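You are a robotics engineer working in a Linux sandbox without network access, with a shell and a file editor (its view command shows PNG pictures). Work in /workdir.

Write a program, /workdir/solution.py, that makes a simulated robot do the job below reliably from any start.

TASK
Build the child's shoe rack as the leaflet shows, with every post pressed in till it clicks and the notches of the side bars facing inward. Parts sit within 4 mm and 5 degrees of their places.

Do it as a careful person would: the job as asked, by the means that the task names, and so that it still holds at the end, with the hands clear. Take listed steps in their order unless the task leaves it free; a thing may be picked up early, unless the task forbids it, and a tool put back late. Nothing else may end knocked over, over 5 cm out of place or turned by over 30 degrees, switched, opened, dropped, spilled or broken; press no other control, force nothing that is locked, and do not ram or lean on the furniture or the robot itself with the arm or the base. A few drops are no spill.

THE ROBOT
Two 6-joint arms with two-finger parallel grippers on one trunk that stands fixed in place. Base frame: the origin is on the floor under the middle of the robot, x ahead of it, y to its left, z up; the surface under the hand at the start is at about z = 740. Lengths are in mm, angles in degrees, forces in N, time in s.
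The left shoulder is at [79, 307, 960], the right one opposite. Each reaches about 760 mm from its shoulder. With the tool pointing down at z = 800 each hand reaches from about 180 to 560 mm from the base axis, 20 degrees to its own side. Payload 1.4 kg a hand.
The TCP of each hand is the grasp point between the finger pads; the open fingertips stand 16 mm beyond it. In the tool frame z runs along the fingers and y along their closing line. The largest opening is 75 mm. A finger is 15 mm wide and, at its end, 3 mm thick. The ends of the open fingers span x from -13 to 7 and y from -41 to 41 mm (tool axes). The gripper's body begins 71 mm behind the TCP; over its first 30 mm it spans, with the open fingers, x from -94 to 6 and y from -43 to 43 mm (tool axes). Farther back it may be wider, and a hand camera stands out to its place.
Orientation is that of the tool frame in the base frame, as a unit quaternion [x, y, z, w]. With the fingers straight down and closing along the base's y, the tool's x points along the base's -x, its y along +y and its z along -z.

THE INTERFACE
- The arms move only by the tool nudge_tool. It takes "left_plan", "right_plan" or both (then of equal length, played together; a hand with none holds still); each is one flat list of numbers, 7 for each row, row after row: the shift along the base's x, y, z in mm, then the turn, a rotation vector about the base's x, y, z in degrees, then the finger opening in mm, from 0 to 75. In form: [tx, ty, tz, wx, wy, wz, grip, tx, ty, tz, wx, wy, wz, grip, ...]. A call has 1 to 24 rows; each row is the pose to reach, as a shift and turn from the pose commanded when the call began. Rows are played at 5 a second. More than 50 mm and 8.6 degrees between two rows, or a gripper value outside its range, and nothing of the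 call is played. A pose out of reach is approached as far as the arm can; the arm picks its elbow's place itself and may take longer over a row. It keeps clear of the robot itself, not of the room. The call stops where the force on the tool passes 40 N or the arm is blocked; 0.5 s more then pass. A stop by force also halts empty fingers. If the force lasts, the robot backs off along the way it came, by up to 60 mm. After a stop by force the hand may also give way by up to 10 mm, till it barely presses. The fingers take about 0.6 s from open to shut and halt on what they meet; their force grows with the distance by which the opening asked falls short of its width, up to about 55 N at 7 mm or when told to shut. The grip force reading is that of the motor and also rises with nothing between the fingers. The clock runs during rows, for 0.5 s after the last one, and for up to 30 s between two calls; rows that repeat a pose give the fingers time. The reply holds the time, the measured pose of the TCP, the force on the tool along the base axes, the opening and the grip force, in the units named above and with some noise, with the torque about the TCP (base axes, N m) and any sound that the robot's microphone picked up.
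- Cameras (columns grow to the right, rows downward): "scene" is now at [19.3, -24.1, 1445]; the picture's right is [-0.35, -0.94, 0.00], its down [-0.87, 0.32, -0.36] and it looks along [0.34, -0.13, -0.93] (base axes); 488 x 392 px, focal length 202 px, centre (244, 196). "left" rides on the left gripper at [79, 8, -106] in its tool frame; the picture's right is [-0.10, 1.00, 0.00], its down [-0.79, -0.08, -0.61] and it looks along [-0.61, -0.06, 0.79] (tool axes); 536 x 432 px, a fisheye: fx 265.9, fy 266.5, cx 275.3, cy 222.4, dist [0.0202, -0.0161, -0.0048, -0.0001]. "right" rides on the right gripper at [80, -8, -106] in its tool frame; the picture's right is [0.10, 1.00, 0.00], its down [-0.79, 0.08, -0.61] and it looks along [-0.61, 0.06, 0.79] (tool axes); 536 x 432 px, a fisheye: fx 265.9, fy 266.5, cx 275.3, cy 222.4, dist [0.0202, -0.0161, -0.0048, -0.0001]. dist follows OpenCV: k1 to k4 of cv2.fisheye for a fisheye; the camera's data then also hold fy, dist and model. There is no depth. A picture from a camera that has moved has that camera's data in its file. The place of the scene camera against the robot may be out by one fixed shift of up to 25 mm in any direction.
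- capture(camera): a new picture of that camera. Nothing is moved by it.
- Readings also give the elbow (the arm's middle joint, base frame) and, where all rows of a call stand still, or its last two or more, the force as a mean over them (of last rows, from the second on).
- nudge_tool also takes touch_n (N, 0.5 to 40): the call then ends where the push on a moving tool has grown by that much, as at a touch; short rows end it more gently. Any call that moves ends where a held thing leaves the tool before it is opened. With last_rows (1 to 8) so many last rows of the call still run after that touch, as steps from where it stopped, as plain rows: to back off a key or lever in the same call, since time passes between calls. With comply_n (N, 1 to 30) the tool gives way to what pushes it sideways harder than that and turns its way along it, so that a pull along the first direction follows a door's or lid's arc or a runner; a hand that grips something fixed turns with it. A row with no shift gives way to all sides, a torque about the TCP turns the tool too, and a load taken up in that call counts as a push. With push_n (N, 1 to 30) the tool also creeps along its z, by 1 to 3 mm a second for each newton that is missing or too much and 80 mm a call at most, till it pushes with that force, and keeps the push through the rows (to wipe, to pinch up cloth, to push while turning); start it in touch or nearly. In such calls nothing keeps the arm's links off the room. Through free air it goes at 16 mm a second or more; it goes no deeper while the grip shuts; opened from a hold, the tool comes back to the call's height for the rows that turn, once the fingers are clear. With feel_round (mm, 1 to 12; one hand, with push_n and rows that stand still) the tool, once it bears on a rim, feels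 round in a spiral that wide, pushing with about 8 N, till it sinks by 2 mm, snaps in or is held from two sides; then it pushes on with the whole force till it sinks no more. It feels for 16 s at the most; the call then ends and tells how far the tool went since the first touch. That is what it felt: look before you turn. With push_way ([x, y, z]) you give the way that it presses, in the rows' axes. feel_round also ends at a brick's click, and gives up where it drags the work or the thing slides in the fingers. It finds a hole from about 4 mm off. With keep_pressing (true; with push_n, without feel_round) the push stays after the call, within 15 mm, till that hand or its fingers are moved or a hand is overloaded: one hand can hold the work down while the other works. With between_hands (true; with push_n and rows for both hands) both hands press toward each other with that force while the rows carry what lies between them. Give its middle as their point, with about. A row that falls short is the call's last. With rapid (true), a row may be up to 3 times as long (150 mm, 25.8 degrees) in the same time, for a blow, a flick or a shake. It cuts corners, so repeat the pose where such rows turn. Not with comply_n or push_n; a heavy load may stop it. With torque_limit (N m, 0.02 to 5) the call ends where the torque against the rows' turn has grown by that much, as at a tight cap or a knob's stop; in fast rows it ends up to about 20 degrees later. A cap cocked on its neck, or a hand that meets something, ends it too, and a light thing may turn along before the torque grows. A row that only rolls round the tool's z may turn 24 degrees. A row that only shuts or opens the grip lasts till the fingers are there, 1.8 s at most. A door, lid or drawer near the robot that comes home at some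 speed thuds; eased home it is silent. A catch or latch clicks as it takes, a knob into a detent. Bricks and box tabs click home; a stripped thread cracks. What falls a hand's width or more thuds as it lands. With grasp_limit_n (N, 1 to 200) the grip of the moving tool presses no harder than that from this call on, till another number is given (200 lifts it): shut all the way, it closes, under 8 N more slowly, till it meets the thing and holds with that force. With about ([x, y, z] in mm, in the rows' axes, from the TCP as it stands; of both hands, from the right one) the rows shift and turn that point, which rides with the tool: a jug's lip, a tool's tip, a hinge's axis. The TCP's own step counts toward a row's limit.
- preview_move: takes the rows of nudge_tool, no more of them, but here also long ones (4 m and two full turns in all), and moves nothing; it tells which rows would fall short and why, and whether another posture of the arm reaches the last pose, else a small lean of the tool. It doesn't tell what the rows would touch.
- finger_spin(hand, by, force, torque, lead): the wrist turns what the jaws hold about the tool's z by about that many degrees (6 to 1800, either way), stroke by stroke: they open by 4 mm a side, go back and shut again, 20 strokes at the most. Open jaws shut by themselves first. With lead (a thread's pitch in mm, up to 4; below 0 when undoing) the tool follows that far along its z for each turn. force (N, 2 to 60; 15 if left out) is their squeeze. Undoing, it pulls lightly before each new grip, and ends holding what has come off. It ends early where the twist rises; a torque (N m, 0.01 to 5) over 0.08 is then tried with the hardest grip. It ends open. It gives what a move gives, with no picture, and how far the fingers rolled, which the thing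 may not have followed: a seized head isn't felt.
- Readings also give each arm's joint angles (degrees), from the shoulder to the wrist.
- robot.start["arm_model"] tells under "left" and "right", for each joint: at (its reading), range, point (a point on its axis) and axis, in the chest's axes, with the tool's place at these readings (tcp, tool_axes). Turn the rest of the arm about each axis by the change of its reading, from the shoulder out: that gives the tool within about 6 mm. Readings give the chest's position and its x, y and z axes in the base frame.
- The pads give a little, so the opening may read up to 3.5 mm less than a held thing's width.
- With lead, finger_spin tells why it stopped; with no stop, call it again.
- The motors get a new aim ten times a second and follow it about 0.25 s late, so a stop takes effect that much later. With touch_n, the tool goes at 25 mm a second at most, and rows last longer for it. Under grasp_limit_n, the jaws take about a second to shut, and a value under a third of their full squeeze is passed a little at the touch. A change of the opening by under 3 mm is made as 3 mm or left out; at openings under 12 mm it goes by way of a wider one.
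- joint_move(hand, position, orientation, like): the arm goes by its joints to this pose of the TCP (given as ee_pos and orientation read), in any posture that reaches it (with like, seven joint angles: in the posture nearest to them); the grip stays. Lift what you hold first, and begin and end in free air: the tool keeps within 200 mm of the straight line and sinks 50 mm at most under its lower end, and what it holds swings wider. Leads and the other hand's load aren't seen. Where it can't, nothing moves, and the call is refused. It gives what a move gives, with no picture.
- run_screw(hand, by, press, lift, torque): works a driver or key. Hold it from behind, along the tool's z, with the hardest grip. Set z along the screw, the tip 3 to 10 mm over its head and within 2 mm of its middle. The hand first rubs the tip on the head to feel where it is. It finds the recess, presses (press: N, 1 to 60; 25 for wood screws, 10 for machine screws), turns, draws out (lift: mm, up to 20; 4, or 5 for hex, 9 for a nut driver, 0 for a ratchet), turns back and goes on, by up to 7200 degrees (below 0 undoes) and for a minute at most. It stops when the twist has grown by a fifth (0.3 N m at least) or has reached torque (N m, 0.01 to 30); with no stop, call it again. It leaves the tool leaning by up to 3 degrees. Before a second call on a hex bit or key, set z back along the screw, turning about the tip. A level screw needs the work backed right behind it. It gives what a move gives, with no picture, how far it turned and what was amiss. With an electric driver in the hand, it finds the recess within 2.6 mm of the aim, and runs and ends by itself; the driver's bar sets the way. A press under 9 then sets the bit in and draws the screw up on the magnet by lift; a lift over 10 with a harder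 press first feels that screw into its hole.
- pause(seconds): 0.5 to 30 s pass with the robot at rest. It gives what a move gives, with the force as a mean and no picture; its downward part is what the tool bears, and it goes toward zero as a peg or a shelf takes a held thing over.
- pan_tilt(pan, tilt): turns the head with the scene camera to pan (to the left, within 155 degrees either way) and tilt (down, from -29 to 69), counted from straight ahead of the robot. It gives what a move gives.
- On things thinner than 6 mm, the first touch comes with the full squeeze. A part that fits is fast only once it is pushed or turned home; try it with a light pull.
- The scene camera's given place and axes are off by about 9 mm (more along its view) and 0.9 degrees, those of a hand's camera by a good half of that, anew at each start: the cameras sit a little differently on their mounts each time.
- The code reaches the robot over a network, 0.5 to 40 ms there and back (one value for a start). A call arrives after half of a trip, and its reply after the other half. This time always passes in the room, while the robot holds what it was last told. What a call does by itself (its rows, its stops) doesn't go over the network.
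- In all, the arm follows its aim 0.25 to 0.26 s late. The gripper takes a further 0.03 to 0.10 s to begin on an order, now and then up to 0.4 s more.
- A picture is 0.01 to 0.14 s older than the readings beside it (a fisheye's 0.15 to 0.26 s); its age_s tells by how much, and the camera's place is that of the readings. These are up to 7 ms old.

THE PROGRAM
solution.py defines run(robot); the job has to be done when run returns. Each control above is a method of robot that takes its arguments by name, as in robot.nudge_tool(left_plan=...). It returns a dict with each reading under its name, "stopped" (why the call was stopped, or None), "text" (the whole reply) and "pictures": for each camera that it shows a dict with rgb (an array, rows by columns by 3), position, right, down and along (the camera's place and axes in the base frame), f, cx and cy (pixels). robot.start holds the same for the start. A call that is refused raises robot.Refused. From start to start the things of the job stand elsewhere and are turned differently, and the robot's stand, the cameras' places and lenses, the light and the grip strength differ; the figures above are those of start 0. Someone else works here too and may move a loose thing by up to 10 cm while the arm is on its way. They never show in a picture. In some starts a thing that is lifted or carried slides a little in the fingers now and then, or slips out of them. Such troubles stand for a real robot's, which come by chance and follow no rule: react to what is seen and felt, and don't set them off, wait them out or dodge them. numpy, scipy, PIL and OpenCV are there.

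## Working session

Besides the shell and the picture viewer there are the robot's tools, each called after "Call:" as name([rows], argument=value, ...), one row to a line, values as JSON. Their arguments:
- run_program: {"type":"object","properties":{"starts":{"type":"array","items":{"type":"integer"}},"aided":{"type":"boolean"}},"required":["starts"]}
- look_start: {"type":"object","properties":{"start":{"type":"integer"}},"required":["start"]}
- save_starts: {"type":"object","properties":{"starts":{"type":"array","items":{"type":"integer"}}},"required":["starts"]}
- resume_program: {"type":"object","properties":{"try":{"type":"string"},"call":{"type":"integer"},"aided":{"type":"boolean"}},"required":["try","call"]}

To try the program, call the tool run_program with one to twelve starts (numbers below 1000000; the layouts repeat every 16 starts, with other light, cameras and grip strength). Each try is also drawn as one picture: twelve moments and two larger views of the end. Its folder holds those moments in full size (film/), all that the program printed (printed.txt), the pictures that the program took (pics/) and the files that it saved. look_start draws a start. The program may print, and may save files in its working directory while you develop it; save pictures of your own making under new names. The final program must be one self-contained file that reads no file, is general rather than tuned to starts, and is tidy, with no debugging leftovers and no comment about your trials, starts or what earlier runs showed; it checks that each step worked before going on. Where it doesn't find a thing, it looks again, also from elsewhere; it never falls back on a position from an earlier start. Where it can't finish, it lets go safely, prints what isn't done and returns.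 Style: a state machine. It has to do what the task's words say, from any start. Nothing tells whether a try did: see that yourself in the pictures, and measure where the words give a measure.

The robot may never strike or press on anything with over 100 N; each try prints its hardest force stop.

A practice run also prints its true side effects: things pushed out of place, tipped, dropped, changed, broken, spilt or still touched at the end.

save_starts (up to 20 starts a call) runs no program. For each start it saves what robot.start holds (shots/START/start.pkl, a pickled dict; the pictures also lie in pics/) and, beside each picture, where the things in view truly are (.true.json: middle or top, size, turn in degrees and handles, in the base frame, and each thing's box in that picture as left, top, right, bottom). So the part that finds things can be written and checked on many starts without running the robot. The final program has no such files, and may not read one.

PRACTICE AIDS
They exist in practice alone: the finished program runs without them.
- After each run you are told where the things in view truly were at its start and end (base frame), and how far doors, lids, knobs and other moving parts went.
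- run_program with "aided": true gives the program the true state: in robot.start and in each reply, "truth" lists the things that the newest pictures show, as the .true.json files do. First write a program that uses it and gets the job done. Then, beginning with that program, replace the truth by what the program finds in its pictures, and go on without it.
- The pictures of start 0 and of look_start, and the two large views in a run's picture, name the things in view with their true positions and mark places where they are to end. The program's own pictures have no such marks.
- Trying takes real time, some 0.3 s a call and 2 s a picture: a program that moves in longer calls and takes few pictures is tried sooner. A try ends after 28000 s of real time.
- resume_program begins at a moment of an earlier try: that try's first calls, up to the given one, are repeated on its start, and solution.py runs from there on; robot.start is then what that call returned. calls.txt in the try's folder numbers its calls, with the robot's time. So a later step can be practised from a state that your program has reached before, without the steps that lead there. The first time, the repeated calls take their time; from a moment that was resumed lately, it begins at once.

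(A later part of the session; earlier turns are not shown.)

Call:
run_program(starts=[101,102,103,104,105,106,107,108,109,110,111,112])

```text
start 101: the program ran to its end; ended at 1131 s after 761 calls; force stops 0; side effects: none; picture: runs/030_start101/film.png
truly, at the start (base frame, mm): bottom shelf middle [317.0, -78.0, 753.0], turned -106.0 degrees; middle side bar middle [240.0, 380.0, 760.0], turned 159.0 degrees; middle side bar middle [246.0, 206.0, 760.0], turned 90.0 degrees; rack rail middle [325.0, -309.0, 758.0], turned 0.0 degrees; rack rail middle [325.0, -349.0, 758.0], turned 0.0 degrees; rack rail middle [325.0, -389.0, 758.0], turned 0.0 degrees; top side bar middle [271.0, 262.0, 759.0], turned -94.0 degrees; top side bar middle [261.0, 150.0, 759.0], turned -85.0 degrees; rack rail middle [325.0, -429.0, 758.0], turned 0.0 degrees; rack rail middle [325.0, -469.0, 758.0], turned 0.0 degrees; rack rail middle [325.0, -509.0, 758.0], turned 0.0 degrees; rack post middle [458.0, 329.0, 807.0], turned -104.0 degrees; rack post middle [445.0, 280.0, 807.0], turned -104.0 degrees; rack post middle [433.0, 232.0, 807.0], turned -104.0 degrees; rack post middle [421.0, 183.0, 807.0], turned -104.0 degrees; rack post middle [506.0, 317.0, 807.0], turned -104.0 degrees
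truly, at the end (base frame, mm): bottom shelf middle [317.0, -79.0, 753.0], turned -106.0 degrees; middle side bar middle [274.0, -228.0, 868.0], turned 74.0 degrees; middle side bar middle [360.0, 71.0, 868.0], turned -106.0 degrees; rack rail middle [355.0, -92.0, 996.0], turned 74.0 degrees; rack rail middle [355.0, -91.0, 874.0], turned 74.0 degrees; rack rail middle [278.0, -70.0, 996.0], turned 74.0 degrees; top side bar middle [273.0, -229.0, 989.0], turned 74.0 degrees; top side bar middle [360.0, 72.0, 989.0], turned -106.0 degrees; rack rail middle [316.0, -81.0, 996.0], turned 74.0 degrees; rack rail middle [317.0, -80.0, 874.0], turned 74.0 degrees; rack rail middle [278.0, -69.0, 874.0], turned 74.0 degrees; rack post middle [429.0, 51.0, 929.0], turned -106.0 degrees; rack post middle [205.0, -208.0, 807.0], turned 4.0 degrees; rack post middle [291.0, 90.0, 807.0], turned -121.0 degrees; rack post middle [205.0, -208.0, 929.0], turned 163.0 degrees; rack post middle [291.0, 91.0, 929.0], turned 134.0 degrees
lower near right post: a move fell short
lower near right post, secure: the post hasn't clicked
lower near right post: a move fell short
lower near right post, secure: the post hasn't clicked
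lower near right post: a move fell short
lower near right post: a move fell short
lower near right post: a move fell short
right top bar, pick: a move fell short
The rack is built.

start 102: the program ran to its end; ended at 1041 s after 683 calls; force stops 0; side effects: none; picture: runs/030_start102/film.png
truly, at the start (base frame, mm): bottom shelf middle [494.0, 57.0, 753.0], turned -91.0 degrees; middle side bar middle [427.0, 493.0, 760.0], turned 84.0 degrees; middle side bar middle [331.0, 82.0, 760.0], turned 167.0 degrees; rack rail middle [475.0, -158.0, 758.0], turned 0.0 degrees; rack rail middle [475.0, -198.0, 758.0], turned 0.0 degrees; rack rail middle [475.0, -238.0, 758.0], turned 0.0 degrees; top side bar middle [393.0, 428.0, 759.0], turned -97.0 degrees; top side bar middle [399.0, 326.0, 759.0], turned -64.0 degrees; rack rail middle [475.0, -278.0, 758.0], turned 0.0 degrees; rack rail middle [475.0, -318.0, 758.0], turned 0.0 degrees; rack rail middle [475.0, -358.0, 758.0], turned 0.0 degrees; rack post middle [571.0, 427.0, 807.0], turned -90.0 degrees; rack post middle [571.0, 377.0, 807.0], turned -90.0 degrees; rack post middle [571.0, 327.0, 807.0], turned -90.0 degrees; rack post middle [571.0, 277.0, 807.0], turned -90.0 degrees; rack post middle [621.0, 427.0, 807.0], turned -90.0 degrees
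truly, at the end (base frame, mm): bottom shelf middle [494.0, 57.0, 753.0], turned -91.0 degrees; middle side bar middle [489.0, -98.0, 868.0], turned 88.0 degrees; middle side bar middle [497.0, 212.0, 868.0], turned -91.0 degrees; rack rail middle [475.0, -160.0, 758.0], turned 0.0 degrees; rack rail middle [453.0, 57.0, 874.0], turned 88.0 degrees; rack rail middle [475.0, -240.0, 758.0], turned 0.0 degrees; top side bar middle [318.0, 76.0, 750.0], turned -43.0 degrees; top side bar middle [497.0, 212.0, 989.0], turned -91.0 degrees; rack rail middle [475.0, -280.0, 758.0], turned 0.0 degrees; rack rail middle [494.0, 56.0, 874.0], turned 89.0 degrees; rack rail middle [533.0, 55.0, 874.0], turned 89.0 degrees; rack post middle [418.0, -96.0, 807.0], turned -106.0 degrees; rack post middle [425.0, 214.0, 807.0], turned -91.0 degrees; rack post middle [562.0, -100.0, 807.0], turned 177.0 degrees; rack post middle [569.0, 210.0, 807.0], turned -166.0 degrees; rack post middle [569.0, 211.0, 929.0], turned -31.0 degrees
lower far left post, fit: the post and its seat are not seen well enough
right top bar, hand_over: the top bar is not where it was
right top bar, hand_over: the top bar is not where it was
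right top bar, fit: the top bar doesn't go in
right top bar, fit: the top bar and its seat are not seen well enough
right top bar, hand_over: the top bar is not where it was
right top bar, hand_over: the top bar is not where it was
right top bar, hand_over: the top bar is not where it was
right top bar, carry: the top bar is passed on again and again
right top bar, hand_over: the top bar is not where it was
right top bar, hand_over: the top bar is not where it was
right top bar, carry: the top bar is passed on again and again
Not done: right top bar, upper far rail, upper middle rail, upper near rail

start 103: the program ran to its end; ended at 997 s after 670 calls; force stops 0; side effects: none; picture: runs/030_start103/film.png
truly, at the start (base frame, mm): bottom shelf middle [424.0, -10.0, 753.0], turned -86.0 degrees; middle side bar middle [275.0, 436.0, 760.0], turned -180.0 degrees; middle side bar middle [320.0, 252.0, 760.0], turned 90.0 degrees; rack rail middle [272.0, -37.0, 746.0], turned -89.0 degrees; rack rail middle [375.0, -299.0, 758.0], turned 0.0 degrees; rack rail middle [375.0, -339.0, 758.0], turned 0.0 degrees; top side bar middle [301.0, 304.0, 759.0], turned -86.0 degrees; top side bar middle [332.0, 209.0, 759.0], turned 91.0 degrees; rack rail middle [375.0, -379.0, 758.0], turned 0.0 degrees; rack rail middle [375.0, -419.0, 758.0], turned 0.0 degrees; rack rail middle [375.0, -459.0, 758.0], turned 0.0 degrees; rack post middle [483.0, 396.0, 807.0], turned -95.0 degrees; rack post middle [478.0, 346.0, 807.0], turned -95.0 degrees; rack post middle [473.0, 297.0, 807.0], turned -95.0 degrees; rack post middle [468.0, 247.0, 807.0], turned -95.0 degrees; rack post middle [532.0, 391.0, 807.0], turned -95.0 degrees
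truly, at the end (base frame, mm): bottom shelf middle [424.0, -10.0, 753.0], turned -86.0 degrees; middle side bar middle [434.0, -165.0, 868.0], turned 94.0 degrees; middle side bar middle [414.0, 145.0, 868.0], turned -86.0 degrees; rack rail middle [384.0, -11.0, 996.0], turned -86.0 degrees; rack rail middle [464.0, -9.0, 874.0], turned 93.0 degrees; rack rail middle [424.0, -12.0, 996.0], turned 93.0 degrees; top side bar middle [414.0, 146.0, 989.0], turned -86.0 degrees; top side bar middle [434.0, -166.0, 989.0], turned 94.0 degrees; rack rail middle [464.0, -9.0, 996.0], turned 94.0 degrees; rack rail middle [424.0, -11.0, 874.0], turned 93.0 degrees; rack rail middle [384.0, -14.0, 874.0], turned 94.0 degrees; rack post middle [362.0, -169.0, 807.0], turned 169.0 degrees; rack post middle [342.0, 140.0, 807.0], turned -144.0 degrees; rack post middle [505.0, -160.0, 807.0], turned 95.0 degrees; rack post middle [486.0, 149.0, 807.0], turned -86.0 degrees; rack post middle [362.0, -170.0, 929.0], turned -101.0 degrees
upper near right post: stopped in row 6 (left hand): the arm was blocked; the commanded pose is now the measured one
left top bar, pick: stopped in row 5 (left hand): the held thing left the tool; the commanded pose is now the measured one
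left top bar, recover: the top bar has slipped out of the fingers
The rack is built.

start 104: the program ran to its end; ended at 984 s after 632 calls; force stops 0; side effects: none; picture: runs/030_start104/film.png
truly, at the start (base frame, mm): bottom shelf middle [409.0, 1.0, 753.0], turned -94.0 degrees; middle side bar middle [347.0, 482.0, 760.0], turned -41.0 degrees; middle side bar middle [367.0, 289.0, 760.0], turned -91.0 degrees; rack rail middle [424.0, -223.0, 758.0], turned -1.0 degrees; rack rail middle [424.0, -263.0, 758.0], turned -1.0 degrees; rack rail middle [423.0, -303.0, 758.0], turned -1.0 degrees; top side bar middle [364.0, 351.0, 759.0], turned -95.0 degrees; top side bar middle [589.0, 109.0, 759.0], turned -146.0 degrees; rack rail middle [423.0, -343.0, 758.0], turned -1.0 degrees; rack rail middle [422.0, -383.0, 758.0], turned -1.0 degrees; rack rail middle [421.0, -423.0, 758.0], turned -1.0 degrees; rack post middle [554.0, 410.0, 807.0], turned -103.0 degrees; rack post middle [543.0, 361.0, 807.0], turned -103.0 degrees; rack post middle [532.0, 312.0, 807.0], turned -103.0 degrees; rack post middle [521.0, 264.0, 807.0], turned -103.0 degrees; rack post middle [603.0, 399.0, 807.0], turned -103.0 degrees
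truly, at the end (base frame, mm): bottom shelf middle [410.0, 1.0, 753.0], turned -94.0 degrees; middle side bar middle [421.0, 156.0, 868.0], turned -94.0 degrees; middle side bar middle [399.0, -154.0, 868.0], turned 86.0 degrees; rack rail middle [409.0, -2.0, 996.0], turned 86.0 degrees; rack rail middle [369.0, 2.0, 874.0], turned 86.0 degrees; rack rail middle [370.0, 0.0, 996.0], turned 86.0 degrees; top side bar middle [421.0, 158.0, 989.0], turned -94.0 degrees; top side bar middle [399.0, -156.0, 989.0], turned 86.0 degrees; rack rail middle [449.0, -2.0, 996.0], turned 86.0 degrees; rack rail middle [449.0, -2.0, 874.0], turned 86.0 degrees; rack rail middle [410.0, -1.0, 874.0], turned 86.0 degrees; rack post middle [327.0, -149.0, 807.0], turned 131.0 degrees; rack post middle [349.0, 160.0, 807.0], turned -124.0 degrees; rack post middle [470.0, -159.0, 807.0], turned 130.0 degrees; rack post middle [327.0, -150.0, 929.0], turned -124.0 degrees; rack post middle [349.0, 162.0, 929.0], turned -108.0 degrees
lower far right post: stopped in row 6 (left hand): the arm was blocked; the commanded pose is now the measured one
upper far left post, set_down: the left arm finds no free way
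upper far left post, set_down: the left arm finds no free way
The rack is built.

start 105: the program ran to its end; ended at 1018 s after 667 calls; force stops 0; side effects: none; picture: runs/030_start105/film.png
truly, at the start (base frame, mm): bottom shelf middle [429.0, -1.0, 753.0], turned -74.0 degrees; middle side bar middle [442.0, 485.0, 760.0], turned -170.0 degrees; middle side bar middle [345.0, 290.0, 760.0], turned 93.0 degrees; rack rail middle [414.0, -225.0, 758.0], turned 0.0 degrees; rack rail middle [413.0, -265.0, 758.0], turned 0.0 degrees; rack rail middle [413.0, -305.0, 758.0], turned 0.0 degrees; top side bar middle [379.0, 359.0, 759.0], turned -86.0 degrees; top side bar middle [344.0, 240.0, 759.0], turned 90.0 degrees; rack rail middle [413.0, -345.0, 758.0], turned 0.0 degrees; rack rail middle [413.0, -385.0, 758.0], turned 0.0 degrees; rack rail middle [413.0, -425.0, 758.0], turned 0.0 degrees; rack post middle [536.0, 411.0, 807.0], turned -96.0 degrees; rack post middle [530.0, 362.0, 807.0], turned -96.0 degrees; rack post middle [525.0, 312.0, 807.0], turned -96.0 degrees; rack post middle [520.0, 262.0, 807.0], turned -96.0 degrees; rack post middle [585.0, 406.0, 807.0], turned -96.0 degrees
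truly, at the end (base frame, mm): bottom shelf middle [428.0, -1.0, 753.0], turned -74.0 degrees; middle side bar middle [386.0, 148.0, 868.0], turned -74.0 degrees; middle side bar middle [471.0, -151.0, 868.0], turned 106.0 degrees; rack rail middle [467.0, 8.0, 996.0], turned 106.0 degrees; rack rail middle [467.0, 9.0, 874.0], turned 106.0 degrees; rack rail middle [391.0, -14.0, 996.0], turned 106.0 degrees; top side bar middle [385.0, 149.0, 989.0], turned -74.0 degrees; top side bar middle [471.0, -152.0, 989.0], turned 106.0 degrees; rack rail middle [428.0, -2.0, 996.0], turned 106.0 degrees; rack rail middle [428.0, -2.0, 874.0], turned 106.0 degrees; rack rail middle [390.0, -13.0, 874.0], turned 106.0 degrees; rack post middle [402.0, -170.0, 807.0], turned -164.0 degrees; rack post middle [317.0, 128.0, 807.0], turned -134.0 degrees; rack post middle [540.0, -131.0, 807.0], turned -179.0 degrees; rack post middle [402.0, -171.0, 929.0], turned -119.0 degrees; rack post middle [317.0, 129.0, 929.0], turned -119.0 degrees
lower far right post: stopped in row 7 (left hand): the arm was blocked; the commanded pose is now the measured one
upper near right post: stopped in row 9 (left hand): the arm was blocked; the commanded pose is now the measured one
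The rack is built.

start 106: the program ran to its end; ended at 1014 s after 658 calls; force stops 0; side effects: none; picture: runs/030_start106/film.png
truly, at the start (base frame, mm): bottom shelf middle [390.0, -49.0, 753.0], turned -93.0 degrees; middle side bar middle [278.0, 316.0, 760.0], turned 83.0 degrees; middle side bar middle [245.0, 111.0, 760.0], turned -7.0 degrees; rack rail middle [371.0, -321.0, 758.0], turned 0.0 degrees; rack rail middle [371.0, -361.0, 758.0], turned 0.0 degrees; rack rail middle [371.0, -401.0, 758.0], turned 0.0 degrees; top side bar middle [296.0, 255.0, 759.0], turned -88.0 degrees; top side bar middle [530.0, -5.0, 759.0], turned 174.0 degrees; rack rail middle [371.0, -441.0, 758.0], turned 0.0 degrees; rack rail middle [371.0, -481.0, 758.0], turned 0.0 degrees; rack rail middle [370.0, -521.0, 758.0], turned 0.0 degrees; rack post middle [471.0, 333.0, 807.0], turned -95.0 degrees; rack post middle [467.0, 283.0, 807.0], turned -95.0 degrees; rack post middle [463.0, 233.0, 807.0], turned -95.0 degrees; rack post middle [459.0, 184.0, 807.0], turned -95.0 degrees; rack post middle [521.0, 329.0, 807.0], turned -95.0 degrees
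truly, at the end (base frame, mm): bottom shelf middle [390.0, -49.0, 753.0], turned -93.0 degrees; middle side bar middle [383.0, -204.0, 868.0], turned 87.0 degrees; middle side bar middle [397.0, 105.0, 868.0], turned -93.0 degrees; rack rail middle [430.0, -52.0, 874.0], turned 87.0 degrees; rack rail middle [350.0, -49.0, 874.0], turned 87.0 degrees; rack rail middle [349.0, -48.0, 996.0], turned 87.0 degrees; top side bar middle [382.0, -204.0, 989.0], turned 87.0 degrees; top side bar middle [396.0, 106.0, 989.0], turned -93.0 degrees; rack rail middle [389.0, -48.0, 996.0], turned 87.0 degrees; rack rail middle [390.0, -50.0, 874.0], turned 87.0 degrees; rack rail middle [429.0, -49.0, 996.0], turned 87.0 degrees; rack post middle [325.0, 109.0, 807.0], turned -123.0 degrees; rack post middle [311.0, -201.0, 807.0], turned -137.0 degrees; rack post middle [455.0, -207.0, 807.0], turned -63.0 degrees; rack post middle [325.0, 109.0, 929.0], turned -169.0 degrees; rack post middle [455.0, -207.0, 929.0], turned 87.0 degrees
lower near right post, fit: the post and its seat are not seen well enough
The rack is built.

start 107: the program ran to its end; ended at 961 s after 642 calls; force stops 0; side effects: none; picture: runs/030_start107/film.png
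truly, at the start (base frame, mm): bottom shelf middle [469.0, -39.0, 753.0], turned -70.0 degrees; middle side bar middle [411.0, 423.0, 760.0], turned -61.0 degrees; middle side bar middle [428.0, 253.0, 760.0], turned 85.0 degrees; rack rail middle [460.0, -282.0, 758.0], turned 1.0 degrees; rack rail middle [461.0, -322.0, 758.0], turned 1.0 degrees; rack rail middle [462.0, -362.0, 758.0], turned 1.0 degrees; top side bar middle [395.0, 314.0, 759.0], turned -82.0 degrees; top side bar middle [419.0, 197.0, 759.0], turned 91.0 degrees; rack rail middle [463.0, -402.0, 758.0], turned 1.0 degrees; rack rail middle [463.0, -442.0, 758.0], turned 1.0 degrees; rack rail middle [464.0, -482.0, 758.0], turned 1.0 degrees; rack post middle [593.0, 373.0, 807.0], turned -104.0 degrees; rack post middle [581.0, 324.0, 807.0], turned -104.0 degrees; rack post middle [569.0, 276.0, 807.0], turned -104.0 degrees; rack post middle [557.0, 227.0, 807.0], turned -104.0 degrees; rack post middle [641.0, 361.0, 807.0], turned -104.0 degrees
truly, at the end (base frame, mm): bottom shelf middle [469.0, -39.0, 753.0], turned -70.0 degrees; middle side bar middle [416.0, 106.0, 868.0], turned -70.0 degrees; middle side bar middle [522.0, -185.0, 868.0], turned 110.0 degrees; rack rail middle [507.0, -27.0, 996.0], turned -70.0 degrees; rack rail middle [507.0, -27.0, 874.0], turned -70.0 degrees; rack rail middle [471.0, -41.0, 996.0], turned 110.0 degrees; top side bar middle [416.0, 107.0, 989.0], turned -70.0 degrees; top side bar middle [523.0, -186.0, 989.0], turned 110.0 degrees; rack rail middle [433.0, -55.0, 996.0], turned 110.0 degrees; rack rail middle [469.0, -41.0, 874.0], turned 110.0 degrees; rack rail middle [432.0, -54.0, 874.0], turned 110.0 degrees; rack post middle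 [454.0, -210.0, 807.0], turned 156.0 degrees; rack post middle [348.0, 82.0, 807.0], turned -160.0 degrees; rack post middle [589.0, -160.0, 807.0], turned 80.0 degrees; rack post middle [455.0, -210.0, 929.0], turned 36.0 degrees; rack post middle [348.0, 82.0, 929.0], turned -175.0 degrees
The rack is built.

start 108: the program ran to its end; ended at 1042 s after 688 calls; force stops 0; side effects: none; picture: runs/030_start108/film.png
truly, at the start (base frame, mm): bottom shelf middle [351.0, 36.0, 753.0], turned 96.0 degrees; middle side bar middle [273.0, 462.0, 760.0], turned 21.0 degrees; middle side bar middle [236.0, 295.0, 760.0], turned 91.0 degrees; rack rail middle [316.0, -216.0, 758.0], turned 0.0 degrees; rack rail middle [316.0, -256.0, 758.0], turned 0.0 degrees; rack rail middle [316.0, -296.0, 758.0], turned 0.0 degrees; top side bar middle [257.0, 347.0, 759.0], turned -87.0 degrees; top side bar middle [270.0, 242.0, 759.0], turned 90.0 degrees; rack rail middle [316.0, -336.0, 758.0], turned 0.0 degrees; rack rail middle [316.0, -376.0, 758.0], turned 0.0 degrees; rack rail middle [315.0, -416.0, 758.0], turned 0.0 degrees; rack post middle [401.0, 416.0, 807.0], turned -90.0 degrees; rack post middle [402.0, 366.0, 807.0], turned -90.0 degrees; rack post middle [402.0, 316.0, 807.0], turned -90.0 degrees; rack post middle [402.0, 266.0, 807.0], turned -90.0 degrees; rack post middle [451.0, 416.0, 807.0], turned -90.0 degrees
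truly, at the end (base frame, mm): bottom shelf middle [353.0, 36.0, 753.0], turned 95.0 degrees; middle side bar middle [367.0, -118.0, 868.0], turned 95.0 degrees; middle side bar middle [339.0, 191.0, 868.0], turned -85.0 degrees; rack rail middle [313.0, 31.0, 874.0], turned 95.0 degrees; rack rail middle [393.0, 39.0, 874.0], turned 95.0 degrees; rack rail middle [313.0, 30.0, 996.0], turned 95.0 degrees; top side bar middle [367.0, -119.0, 989.0], turned 95.0 degrees; top side bar middle [339.0, 192.0, 989.0], turned -84.0 degrees; rack rail middle [354.0, 34.0, 996.0], turned 95.0 degrees; rack rail middle [353.0, 35.0, 874.0], turned 95.0 degrees; rack rail middle [393.0, 40.0, 996.0], turned 95.0 degrees; rack post middle [296.0, -125.0, 807.0], turned -160.0 degrees; rack post middle [268.0, 184.0, 807.0], turned 157.0 degrees; rack post middle [439.0, -112.0, 807.0], turned -115.0 degrees; rack post middle [296.0, -125.0, 929.0], turned -175.0 degrees; rack post middle [267.0, 184.0, 929.0], turned -145.0 degrees
lower near left post: a move fell short
lower near left post, secure: the post hasn't clicked
lower near right post, fit: the post and its seat are not seen well enough
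upper far right post: stopped in row 7 (left hand): the arm was blocked; the commanded pose is now the measured one
The rack is built.

start 109: the program ran to its end; ended at 970 s after 625 calls; force stops 0; side effects: none; picture: runs/030_start109/film.png
truly, at the start (base frame, mm): bottom shelf middle [487.0, -35.0, 753.0], turned -91.0 degrees; middle side bar middle [409.0, 396.0, 760.0], turned -98.0 degrees; middle side bar middle [417.0, 204.0, 760.0], turned 98.0 degrees; rack rail middle [471.0, -276.0, 758.0], turned -1.0 degrees; rack rail middle [470.0, -316.0, 758.0], turned -1.0 degrees; rack rail middle [469.0, -356.0, 758.0], turned -1.0 degrees; top side bar middle [387.0, 326.0, 759.0], turned -88.0 degrees; top side bar middle [347.0, -8.0, 759.0], turned -16.0 degrees; rack rail middle [468.0, -396.0, 758.0], turned -1.0 degrees; rack rail middle [467.0, -436.0, 758.0], turned -1.0 degrees; rack rail middle [466.0, -476.0, 758.0], turned -1.0 degrees; rack post middle [556.0, 348.0, 807.0], turned -76.0 degrees; rack post middle [568.0, 300.0, 807.0], turned -76.0 degrees; rack post middle [580.0, 251.0, 807.0], turned -76.0 degrees; rack post middle [592.0, 202.0, 807.0], turned -76.0 degrees; rack post middle [605.0, 360.0, 807.0], turned -76.0 degrees
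truly, at the end (base frame, mm): bottom shelf middle [488.0, -35.0, 753.0], turned -91.0 degrees; middle side bar middle [490.0, 120.0, 868.0], turned -91.0 degrees; middle side bar middle [485.0, -190.0, 868.0], turned 89.0 degrees; rack rail middle [527.0, -36.0, 874.0], turned 89.0 degrees; rack rail middle [487.0, -35.0, 874.0], turned 89.0 degrees; rack rail middle [487.0, -37.0, 996.0], turned 89.0 degrees; top side bar middle [490.0, 120.0, 989.0], turned -91.0 degrees; top side bar middle [485.0, -191.0, 989.0], turned 89.0 degrees; rack rail middle [447.0, -35.0, 996.0], turned 89.0 degrees; rack rail middle [447.0, -36.0, 874.0], turned 89.0 degrees; rack rail middle [527.0, -37.0, 996.0], turned 89.0 degrees; rack post middle [557.0, -191.0, 807.0], turned 135.0 degrees; rack post middle [418.0, 121.0, 807.0], turned -76.0 degrees; rack post middle [413.0, -189.0, 807.0], turned -31.0 degrees; rack post middle [562.0, 119.0, 929.0], turned -91.0 degrees; rack post middle [557.0, -192.0, 929.0], turned 74.0 degrees
lower near right post: stopped in row 6 (left hand): the arm was blocked; the commanded pose is now the measured one
upper near right post: stopped in row 6 (left hand): the arm was blocked; the commanded pose is now the measured one
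The rack is built.

start 110: the program ran to its end; ended at 1024 s after 650 calls; force stops 0; side effects: none; picture: runs/030_start110/film.png
truly, at the start (base frame, mm): bottom shelf middle [438.0, 10.0, 753.0], turned -91.0 degrees; middle side bar middle [616.0, 365.0, 760.0], turned -178.0 degrees; middle side bar middle [353.0, 329.0, 760.0], turned 83.0 degrees; rack rail middle [417.0, -223.0, 758.0], turned 0.0 degrees; rack rail middle [417.0, -263.0, 758.0], turned 0.0 degrees; rack rail middle [417.0, -303.0, 758.0], turned 0.0 degrees; top side bar middle [363.0, 391.0, 759.0], turned -96.0 degrees; top side bar middle [370.0, 214.0, 759.0], turned 86.0 degrees; rack rail middle [417.0, -343.0, 758.0], turned 0.0 degrees; rack rail middle [418.0, -383.0, 758.0], turned 0.0 degrees; rack rail middle [418.0, -423.0, 758.0], turned 0.0 degrees; rack post middle [496.0, 401.0, 807.0], turned -84.0 degrees; rack post middle [501.0, 351.0, 807.0], turned -84.0 degrees; rack post middle [506.0, 301.0, 807.0], turned -84.0 degrees; rack post middle [511.0, 251.0, 807.0], turned -84.0 degrees; rack post middle [546.0, 405.0, 807.0], turned -84.0 degrees
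truly, at the end (base frame, mm): bottom shelf middle [438.0, 10.0, 753.0], turned -91.0 degrees; middle side bar middle [434.0, -145.0, 868.0], turned 89.0 degrees; middle side bar middle [441.0, 165.0, 868.0], turned -91.0 degrees; rack rail middle [437.0, 8.0, 996.0], turned 89.0 degrees; rack rail middle [398.0, 9.0, 874.0], turned 89.0 degrees; rack rail middle [398.0, 8.0, 996.0], turned 88.0 degrees; top side bar middle [434.0, -146.0, 989.0], turned 89.0 degrees; top side bar middle [441.0, 165.0, 989.0], turned -91.0 degrees; rack rail middle [477.0, 10.0, 996.0], turned 89.0 degrees; rack rail middle [438.0, 8.0, 874.0], turned 89.0 degrees; rack rail middle [477.0, 9.0, 874.0], turned 89.0 degrees; rack post middle [369.0, 167.0, 929.0], turned -152.0 degrees; rack post middle [513.0, 163.0, 929.0], turned -91.0 degrees; rack post middle [506.0, -147.0, 929.0], turned 75.0 degrees; rack post middle [362.0, -144.0, 929.0], turned -61.0 degrees; rack post middle [513.0, 163.0, 807.0], turned -136.0 degrees
lower far right post: stopped in row 7 (left hand): the arm was blocked; the commanded pose is now the measured one
The rack is built.

start 111: the program ran to its end; ended at 987 s after 648 calls; force stops 0; side effects: none; picture: runs/030_start111/film.png
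truly, at the start (base frame, mm): bottom shelf middle [375.0, 3.0, 753.0], turned -80.0 degrees; middle side bar middle [278.0, 487.0, 760.0], turned -53.0 degrees; middle side bar middle [310.0, 297.0, 760.0], turned 109.0 degrees; rack rail middle [364.0, -230.0, 758.0], turned 1.0 degrees; rack rail middle [364.0, -270.0, 758.0], turned 1.0 degrees; rack rail middle [365.0, -310.0, 758.0], turned 1.0 degrees; top side bar middle [321.0, 384.0, 759.0], turned 87.0 degrees; top side bar middle [321.0, 222.0, 759.0], turned 92.0 degrees; rack rail middle [365.0, -350.0, 758.0], turned 1.0 degrees; rack rail middle [366.0, -390.0, 758.0], turned 1.0 degrees; rack rail middle [367.0, -430.0, 758.0], turned 1.0 degrees; rack post middle [497.0, 386.0, 807.0], turned -105.0 degrees; rack post middle [484.0, 338.0, 807.0], turned -105.0 degrees; rack post middle [470.0, 290.0, 807.0], turned -105.0 degrees; rack post middle [457.0, 241.0, 807.0], turned -105.0 degrees; rack post middle [545.0, 373.0, 807.0], turned -105.0 degrees
truly, at the end (base frame, mm): bottom shelf middle [375.0, 3.0, 753.0], turned -80.0 degrees; middle side bar middle [349.0, 155.0, 868.0], turned -80.0 degrees; middle side bar middle [401.0, -150.0, 868.0], turned 100.0 degrees; rack rail middle [336.0, -4.0, 874.0], turned 100.0 degrees; rack rail middle [415.0, 9.0, 874.0], turned 100.0 degrees; rack rail middle [336.0, -5.0, 996.0], turned 100.0 degrees; top side bar middle [349.0, 156.0, 989.0], turned -80.0 degrees; top side bar middle [401.0, -151.0, 989.0], turned 100.0 degrees; rack rail middle [374.0, 3.0, 996.0], turned 100.0 degrees; rack rail middle [376.0, 1.0, 874.0], turned 100.0 degrees; rack rail middle [414.0, 8.0, 996.0], turned 100.0 degrees; rack post middle [330.0, -162.0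, 807.0], turned -155.0 degrees; rack post middle [278.0, 143.0, 807.0], turned -110.0 degrees; rack post middle [472.0, -138.0, 807.0], turned 144.0 degrees; rack post middle [472.0, -138.0, 929.0], turned -65.0 degrees; rack post middle [330.0, -163.0, 929.0], turned -155.0 degrees
lower far right post: stopped in row 6 (left hand): the arm was blocked; the commanded pose is now the measured one
lower near right post, fit: the post and its seat are not seen well enough
lower near right post, review: the shelf is not where it was
upper far right post: stopped in row 6 (left hand): the arm was blocked; the commanded pose is now the measured one
The rack is built.

start 112: the program ran to its end; ended at 938 s after 621 calls; force stops 0; side effects: none; picture: runs/030_start112/film.png
truly, at the start (base frame, mm): bottom shelf middle [357.0, -115.0, 753.0], turned -89.0 degrees; middle side bar middle [251.0, 298.0, 760.0], turned -92.0 degrees; middle side bar middle [241.0, 139.0, 760.0], turned 96.0 degrees; rack rail middle [325.0, -359.0, 758.0], turned 0.0 degrees; rack rail middle [325.0, -399.0, 758.0], turned 0.0 degrees; rack rail middle [325.0, -439.0, 758.0], turned 0.0 degrees; top side bar middle [241.0, 204.0, 759.0], turned -85.0 degrees; top side bar middle [287.0, 86.0, 759.0], turned 88.0 degrees; rack rail middle [325.0, -479.0, 758.0], turned 0.0 degrees; rack rail middle [325.0, -519.0, 758.0], turned 0.0 degrees; rack rail middle [325.0, -559.0, 758.0], turned 0.0 degrees; rack post middle [415.0, 274.0, 807.0], turned -87.0 degrees; rack post middle [417.0, 224.0, 807.0], turned -87.0 degrees; rack post middle [420.0, 174.0, 807.0], turned -87.0 degrees; rack post middle [422.0, 124.0, 807.0], turned -87.0 degrees; rack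 post middle [464.0, 276.0, 807.0], turned -87.0 degrees
truly, at the end (base frame, mm): bottom shelf middle [357.0, -115.0, 753.0], turned -89.0 degrees; middle side bar middle [354.0, 40.0, 868.0], turned -89.0 degrees; middle side bar middle [359.0, -270.0, 868.0], turned 91.0 degrees; rack rail middle [357.0, -116.0, 874.0], turned 91.0 degrees; rack rail middle [396.0, -115.0, 874.0], turned 91.0 degrees; rack rail middle [317.0, -116.0, 996.0], turned 91.0 degrees; top side bar middle [354.0, 41.0, 989.0], turned -89.0 degrees; top side bar middle [359.0, -271.0, 989.0], turned 91.0 degrees; rack rail middle [356.0, -115.0, 996.0], turned 91.0 degrees; rack rail middle [317.0, -117.0, 874.0], turned 91.0 degrees; rack rail middle [396.0, -116.0, 996.0], turned 91.0 degrees; rack post middle [426.0, 41.0, 807.0], turned -149.0 degrees; rack post middle [282.0, 38.0, 807.0], turned -89.0 degrees; rack post middle [288.0, -272.0, 807.0], turned -28.0 degrees; rack post middle [432.0, -269.0, 807.0], turned -133.0 degrees; rack post middle [426.0, 41.0, 929.0], turned -134.0 degrees
The rack is built.
```

```bash
cd /workdir; cp -r src src_bak_030; cp solution.py sol_030.py; cat > dev/t124.py <<'E'
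from common import *
import glob
seats=[s for st in leaflet() for s in st]
for f in sorted(glob.glob('/workdir/runs/%s_*'%sys.argv[1])):
    ts=sorted(glob.glob(f+'/snaps/truth*.pkl'),key=number); S=true_shelves(f); out={}
    for a in ts:
        T=S[number(a)]
        if T is None: continue
        for x in pickle.load(open(a,'rb')):
            k=NAMES.get(x['name'])
            if k in (None,SHELF): continue
            p=apply(inv(T),x['centre'])
            for s in seats:
                d=p-middle(k,s.pose)
                if s.kind is k and norm(d)<8: out[s.name]=d
    g=lambda n,i=0: out.get(n,[np.nan]*3)[i]
    print(f[-7:],'bars',np.array([g('left middle bar'),g('right middle bar'),g('left top bar'),g('right top bar')]).round(1),'rails',np.array([g(f'{l} {r} rail') for l in('lower','upper') for r in('far','middle','near')]).round(1),'y',np.array([g(f'{l} {r} rail',1) for l in('lower','upper') for r in('far','middle','near')]).round(1))
print(x)
E
python dev/t124.py 029; python dev/t124.py 028 | head -12; grep -n "NOTCH\|SOCKET_X\|RAIL = \|RAIL_MIDDLE" src/b_shapes.py | cut -c1-200
```

```text
start22 bars [ 0.  -0.1  1.1 -1.1] rails [ 0.  0. -0. -1. -2. -2.] y [ 0.1 -0.3 -0.8  0.1 -0.4 -0.9]
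start27 bars [-0.6 -0.3  0.3 -0.3] rails [-0.4 -0.9 -1.1 -1.7 -1.9 -0.2] y [ 0.9 -0.  -0.   0.3  0.3 -0.4]
start29 bars [-0.3 -0.3  0.7 -1.3] rails [-0.5 -1.3 -1.1 -0.6 -1.3 -2.1] y [ 0.8  0.3 -0.2  1.8  1.3  0.8]
start31 bars [-0.7 -0.1  0.3 -0.1] rails [-0.8 -0.9 -1.2 -0.8 -0.9  0.9] y [ 0.2  0.3 -0.6  0.2  0.3  0.1]
start32 bars [ 0.4  0.3  0.4 -0.7] rails [-1.4 -0.6 -0.9 -0.4 -0.6 -0.9] y [ 0.5  0.  -0.5  0.5  0.  -0.5]
start34 bars [-0.5 -0.1  1.5 -1.1] rails [-1.4 -0.8 -0.2  0.6 -1.8 -2.2] y [ 0.3 -0.1 -0.6  0.2 -0.1 -0.5]
start35 bars [-0.4 -0.3  0.6 -1.4] rails [-1.6 -0.9 -1.2 -1.8 -0.9 -1.2] y [-0.3 -0.   0.1  0.7 -0.   0.1]
start37 bars [-0.1 -0.7 -0.1 -0.7] rails [-1.  -1.8 -1.4 -1.5 -1.1 -2. ] y [-0.3 -0.5 -1.4  1.7  0.7  0.5]
start44 bars [-0.3 -0.1  0.7 -1.1] rails [-0.5 -1.1 -0.9 -1.6 -2.1 -1.8] y [ 0.8  0.6 -0.6 -0.   0.8  0.5]
start46 bars [ 0.3  0.3  0.4 -0.7] rails [-0.9 -0.7 -1.5 -0.9  0.3  1.5] y [1.2 0.7 0.2 1.2 0.8 0.3]
start55 bars [ 0.2 -0.4  0.2 -0.4] rails [-0.6 -1.1 -0.5 -1.6 -2.1 -0.5] y [ 0.6  0.2 -0.2  0.7  0.3 -0.2]
start71 bars [ 0.3 -0.3  1.3 -1.4] rails [-1.5 -1.1 -1.6 -1.5 -2.  -1.6] y [ 0.6 -0.8 -1.2  0.6  0.2 -1.2]
{'name': 'rack post', 'centre': [362.0, -170.0, 929.0], 'size': [16.0, 16.0, 118.0], 'yaw': 168.0, 'tilt': 0, 'foot_top_z': [870.0, 988.0]}
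start16 bars [-0.4 -0.4  0.6 -0.4] rails [-1.1 -1.4 -0.7 -1.1  0.6 -0.7] y [ 0.5  0.1 -0.5  0.5  0.  -0.5]
start17 bars [ 0.1 -0.   0.1 -1. ] rails [-1.2 -1.  -1.7 -0.2  0.1 -2.7] y [ 0.5  0.  -0.4  0.5  1.  -0.4]
start18 bars [-0.4 -0.1  0.6 -1. ] rails [-0.3 -1.7 -1.1 -0.4 -1.7 -2.1] y [ 1.4  0.  -0.4  0.4  0.  -0.4]
start19 bars [-0.  -0.1  1.  -2.1] rails [-1.3 -1.5 -0.9 -2.5  1.2 -2.9] y [ 0.6 -0.3  0.   1.4  1.2 -0.4]
start20 bars [-0.4 -0.4  0.7 -1.6] rails [-0.3 -0.9 -0.6 -1.4 -1.  -2.6] y [ 0.7 -0.5 -0.6  1.5  0.5 -0.9]
start21 bars [ 0.2 -0.1  1.1 -1.3] rails [-0.9 -1.  -1.2 -2.1 -2.3 -3.1] y [ 0.3  0.1 -0.1  1.1  0.8 -0.6]
start24 bars [ 0.   0.3  1.  -0.7] rails [-1.6 -1.3 -1.   0.4 -0.4 -2. ] y [-0.1 -0.5 -0.9  1.   0.5 -1. ]
start25 bars [ 0.2 -0.4  1.1 -1.6] rails [-0.6 -1.6 -0.9 -2.5 -2.8  2.3] y [ 0.7  1.  -0.2  1.2  0.3 -0.1]
start26 bars [-0.6 -0.9  0.4 -1.8] rails [ 0.1 -0.7 -1.5  1.1  1.3 -0.5] y [ 0.4 -0.1 -0.6  0.4 -0.  -0.6]
start28 bars [-0.1  0.   0.9 -1. ] rails [-1.4 -1.  -1.8 -2.4 -2.  -2.7] y [ 0.8  0.5 -0.7  0.9  0.6  0.4]
start30 bars [ 0.1  0.   1.1 -1. ] rails [-0.1 -1.  -0.8 -0.1  1.   0.2] y [ 0.4  0.9 -0.6  1.4  1.  -0.6]
start39 bars [ 0.3 -0.4  0.2 -1.4] rails [-1.6 -1.1 -1.6 -0.6 -2.1  nan] y [ 0.7 -0.8 -0.2  0.6  0.3  nan]
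125:SOCKET_X, SOCKET_Y, NOTCH_PITCH = 155.0, 72.0, 40.5
126:SOCKETS = [(x, y) for x in (-SOCKET_X, SOCKET_X) for y in (-SOCKET_Y, SOCKET_Y)]
127:POST_MIDDLE, STOREY, BAR_FOOT, RAIL_MIDDLE = 67.0, 122.0, 108.0, 134.0
154:    cuts = [-61] + [y + d for y in (-NOTCH_PITCH, 0, NOTCH_PITCH) for d in (-7.25, 7.25)] + [61]
164:    boxes = [(x - 9, x + 9, -62.5, 62.5, 4.5, 19.5) for x in (-SOCKET_X, SOCKET_X)]
186:RAIL = Kind("rail", Rod(6, 320), "silver", "z", [at(0, 0, 6) @ turn("y", 90)], 12, 0.6)
```

View /workdir/runs/030_start102/film.png

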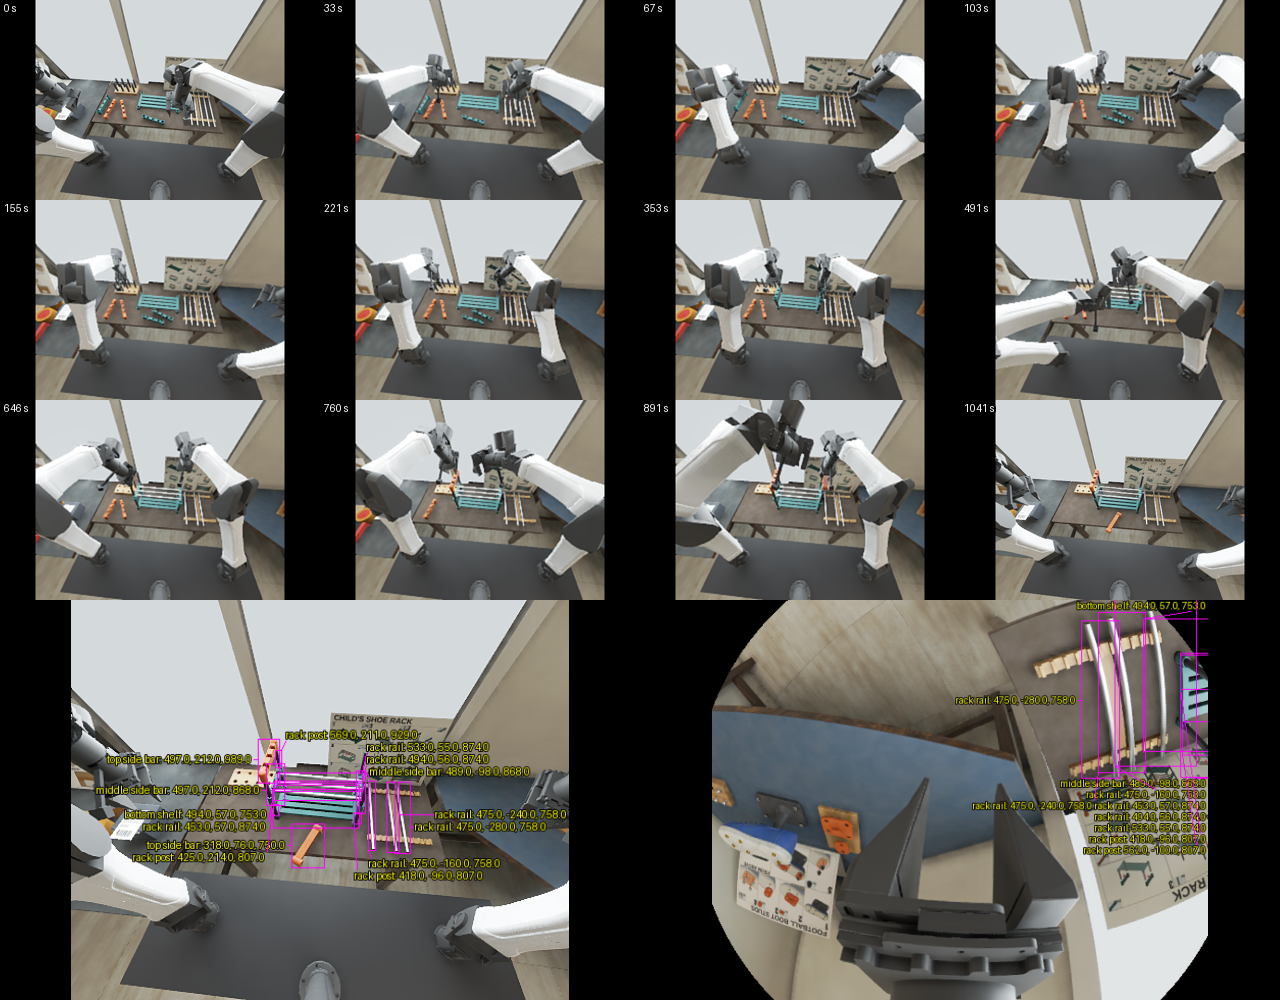

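```bash
cd /workdir && cat > dev/t125.py <<'E'
from common import *
import glob
seats=[s for st in leaflet() for s in st]
names=['upper far left post','upper near left post','left top bar','upper far right post','upper near right post','right top bar','upper far rail','upper middle rail','upper near rail']
R={k:[] for k in('posts','bars','end')}
for f in sorted(glob.glob('/workdir/runs/02[89]_*')):
    ts=sorted(glob.glob(f+'/snaps/truth*.pkl'),key=number); S=true_shelves(f); out={}; rows={}
    for a in ts:
        T=S[number(a)]
        if T is None: continue
        for x in pickle.load(open(a,'rb')):
            k=NAMES.get(x['name'])
            if k in (None,SHELF): continue
            p=apply(inv(T),x['centre'])
            for s in seats:
                d=p-(middle(k,s.pose))
                if s.kind is k and norm(d)<5 and abs(d[2])<1.2: out[s.name]=d[0]
        stage='end' if any('upper' in n and 'rail' in n for n in out) else 'bars' if any('top' in n for n in out) else 'posts'
        rows[stage]=[out.get(n,np.nan) for n in names]
    for k in rows: R[k].append(rows[k])
for k in R: print(k,np.nanmean(R[k],0),np.nanstd(R[k],0))
E
python dev/t125.py 2>&1 | grep -v Warn; sed -n 150,190p src/b_shapes.py; grep -n "snap\|heard" runs/030_start102/calls.txt | head -3; head -5 runs/030_start102/calls.txt | cut -c1-200
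```

```text
  for k in R: print(k,np.nanmean(R[k],0),np.nanstd(R[k],0))
  var = nanvar(a, axis=axis, dtype=dtype, out=out, ddof=ddof,
posts [ 0.01 -0.1    nan -0.01  0.05   nan   nan   nan   nan] [0.27 0.53  nan 0.5  0.68  nan  nan  nan  nan]
bars [-0.22 -0.12 -0.04 -0.01  0.05 -0.05   nan   nan   nan] [0.3  0.52 0.31 0.44 0.33 0.39  nan  nan  nan]
end [ 0.29  0.22  0.68 -0.35 -0.62 -1.05 -1.02 -1.02 -1.25] [0.42 0.24 0.41 0.04 0.4  0.48 0.95 1.19 1.41]


def bar_shape(capped):
    """A side bar along y; its notches open upward and toward +x."""
    cuts = [-61] + [y + d for y in (-NOTCH_PITCH, 0, NOTCH_PITCH) for d in (-7.25, 7.25)] + [61]
    boxes = [(-9.2, 9.2, -61, 61, 8.4, 19), (-9.2, -6, -61, 61, 19, 33.7)]
    boxes += [(-6, 9.2, y0, y1, 19, 33.7) for y0, y1 in zip(cuts[::2], cuts[1::2])]
    ends = (-SOCKET_Y, SOCKET_Y)
    if capped:
        return Shape(boxes, [(0, y, 0, 31.5, 12.5) for y in ends], [(0, y, 30, 12.9, 8.4) for y in ends], step=3)
    return Shape(boxes, [(0, y, 0, 40, 12.5) for y in ends], holes=[(0, y, 40, 11) for y in ends], step=3)


def shelf_shape():
    boxes = [(x - 9, x + 9, -62.5, 62.5, 4.5, 19.5) for x in (-SOCKET_X, SOCKET_X)]
    boxes += [(-150, 150, y - 11.5, y + 11.5, 11.5, 17.5) for y in np.arange(-1.5, 2) * 32.1]
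    return Shape(boxes, [(x, y, 7, 26, 13) for x, y in SOCKETS], holes=[(x, y, 26, 11) for x, y in SOCKETS], step=7)


def holder_shape():
    boxes = [(x - 10, x + 10, -118, 118, 0, 12) for x in (-110, 110)] + [(-100, 100, -12, 12, 0, 7.4)]
    boxes += [(x - 10, x + 10, y - 2.9, y + 2.9, 12, 17.8) for x in (-110, 110) for y in np.r_[GROOVES - 9.6, GROOVES + 9.6]]
    return Shape(boxes, step=7)


def bar_rests(height):
    lying = [at(0, 0, 12.5) @ turn("z", -90) @ turn("y", roll) @ at(0, 0, -height / 2) for roll in (90, -90)]
    return [turn("z", -90)] + lying


SHELF = Kind("shelf", shelf_shape(), "teal", "x", [np.eye(4)])
BLOCK = Kind("post block", Shape([(-46.3, 46.3, -100, 100, 0, 30)], step=6), "wood", "y", [turn("z", -90)])
HOLDER = Kind("rail holder", holder_shape(), "wood", "x", [np.eye(4)],
              footprint=[(-110, 0, 10, 118), (110, 0, 10, 118), (0, 0, 100, 12)],
              solid=Shape([(-120, -100, -118, 118, 0, 18), (100, 120, -118, 118, 0, 18), (-100, 100, -12, 12, 0, 7.4)]))
POST = Kind("post", Rod(8, 118), "black", "z", [at(0, 0, 8) @ turn("y", 90)], 16, 0.25)
RAIL = Kind("rail", Rod(6, 320), "silver", "z", [at(0, 0, 6) @ turn("y", 90)], 12, 0.6)
MIDDLE_BAR = Kind("middle bar", bar_shape(False), "teal", "y", bar_rests(40), 18.4, 0.4)
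TOP_BAR = Kind("top bar", bar_shape(True), "orange", "y", bar_rests(38), 18.4, 0.4)
BARS = (MIDDLE_BAR, TOP_BAR)
KIT = [SHELF, BLOCK, HOLDER] + [POST] * 8 + [MIDDLE_BAR] * 2 + [TOP_BAR] * 2 + [RAIL] * 6
1 0.6 s preview_move
2 2.7 s nudge_tool
3 2.8 s preview_move
4 6.3 s nudge_tool
5 6.4 s capture
```

```bash
cd /workdir && ls runs/030_start102/pics/*.png | wc -l; ls runs/030_start102/pics/*.png | tail -42 | xargs -n1 basename | tr '\n' ' '; cat dev/mont.py; cat > dev/t126.py <<'E'
import sys,glob,cv2,os
sys.path[:0]=['/workdir/dev']
from mont import mont
f=sys.argv[1]; P=sorted(glob.glob(f+'/pics/*.png'),key=lambda x:int(os.path.basename(x).split('_')[0])); a,b=int(sys.argv[2]),int(sys.argv[3]); ims=[]
for p in P[a:b or None]:
    im=cv2.imread(p); im=cv2.resize(im,(402,324),interpolation=cv2.INTER_AREA); cv2.putText(im,os.path.basename(p)[:-4],(5,15),0,.5,(0,255,255),1); ims.append(im)
mont(ims,'/workdir/v/a.png',5,1)
E
python dev/t126.py runs/030_start102 -42 -22
```

```text
141
561_left.png 565_left.png 575_left.png 580_right.png 584_right.png 587_left.png 590_right.png 594_right.png 597_left.png 601_right.png 608_right.png 613_right.png 616_left.png 620_left.png 624_left.png 627_right.png 628_left.png 631_left.png 635_left.png 638_left.png 642_left.png 646_right.png 647_right.png 651_left.png 656_left.png 660_left.png 664_left.png 668_right.png 673_left.png 676_left.png 682_right.png 687_left.png 691_left.png 695_right.png 699_left.png 703_left.png 707_right.png 711_left.png 714_left.png 719_right.png 723_left.png 726_left.png cat: dev/mont.py: No such file or directory
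```

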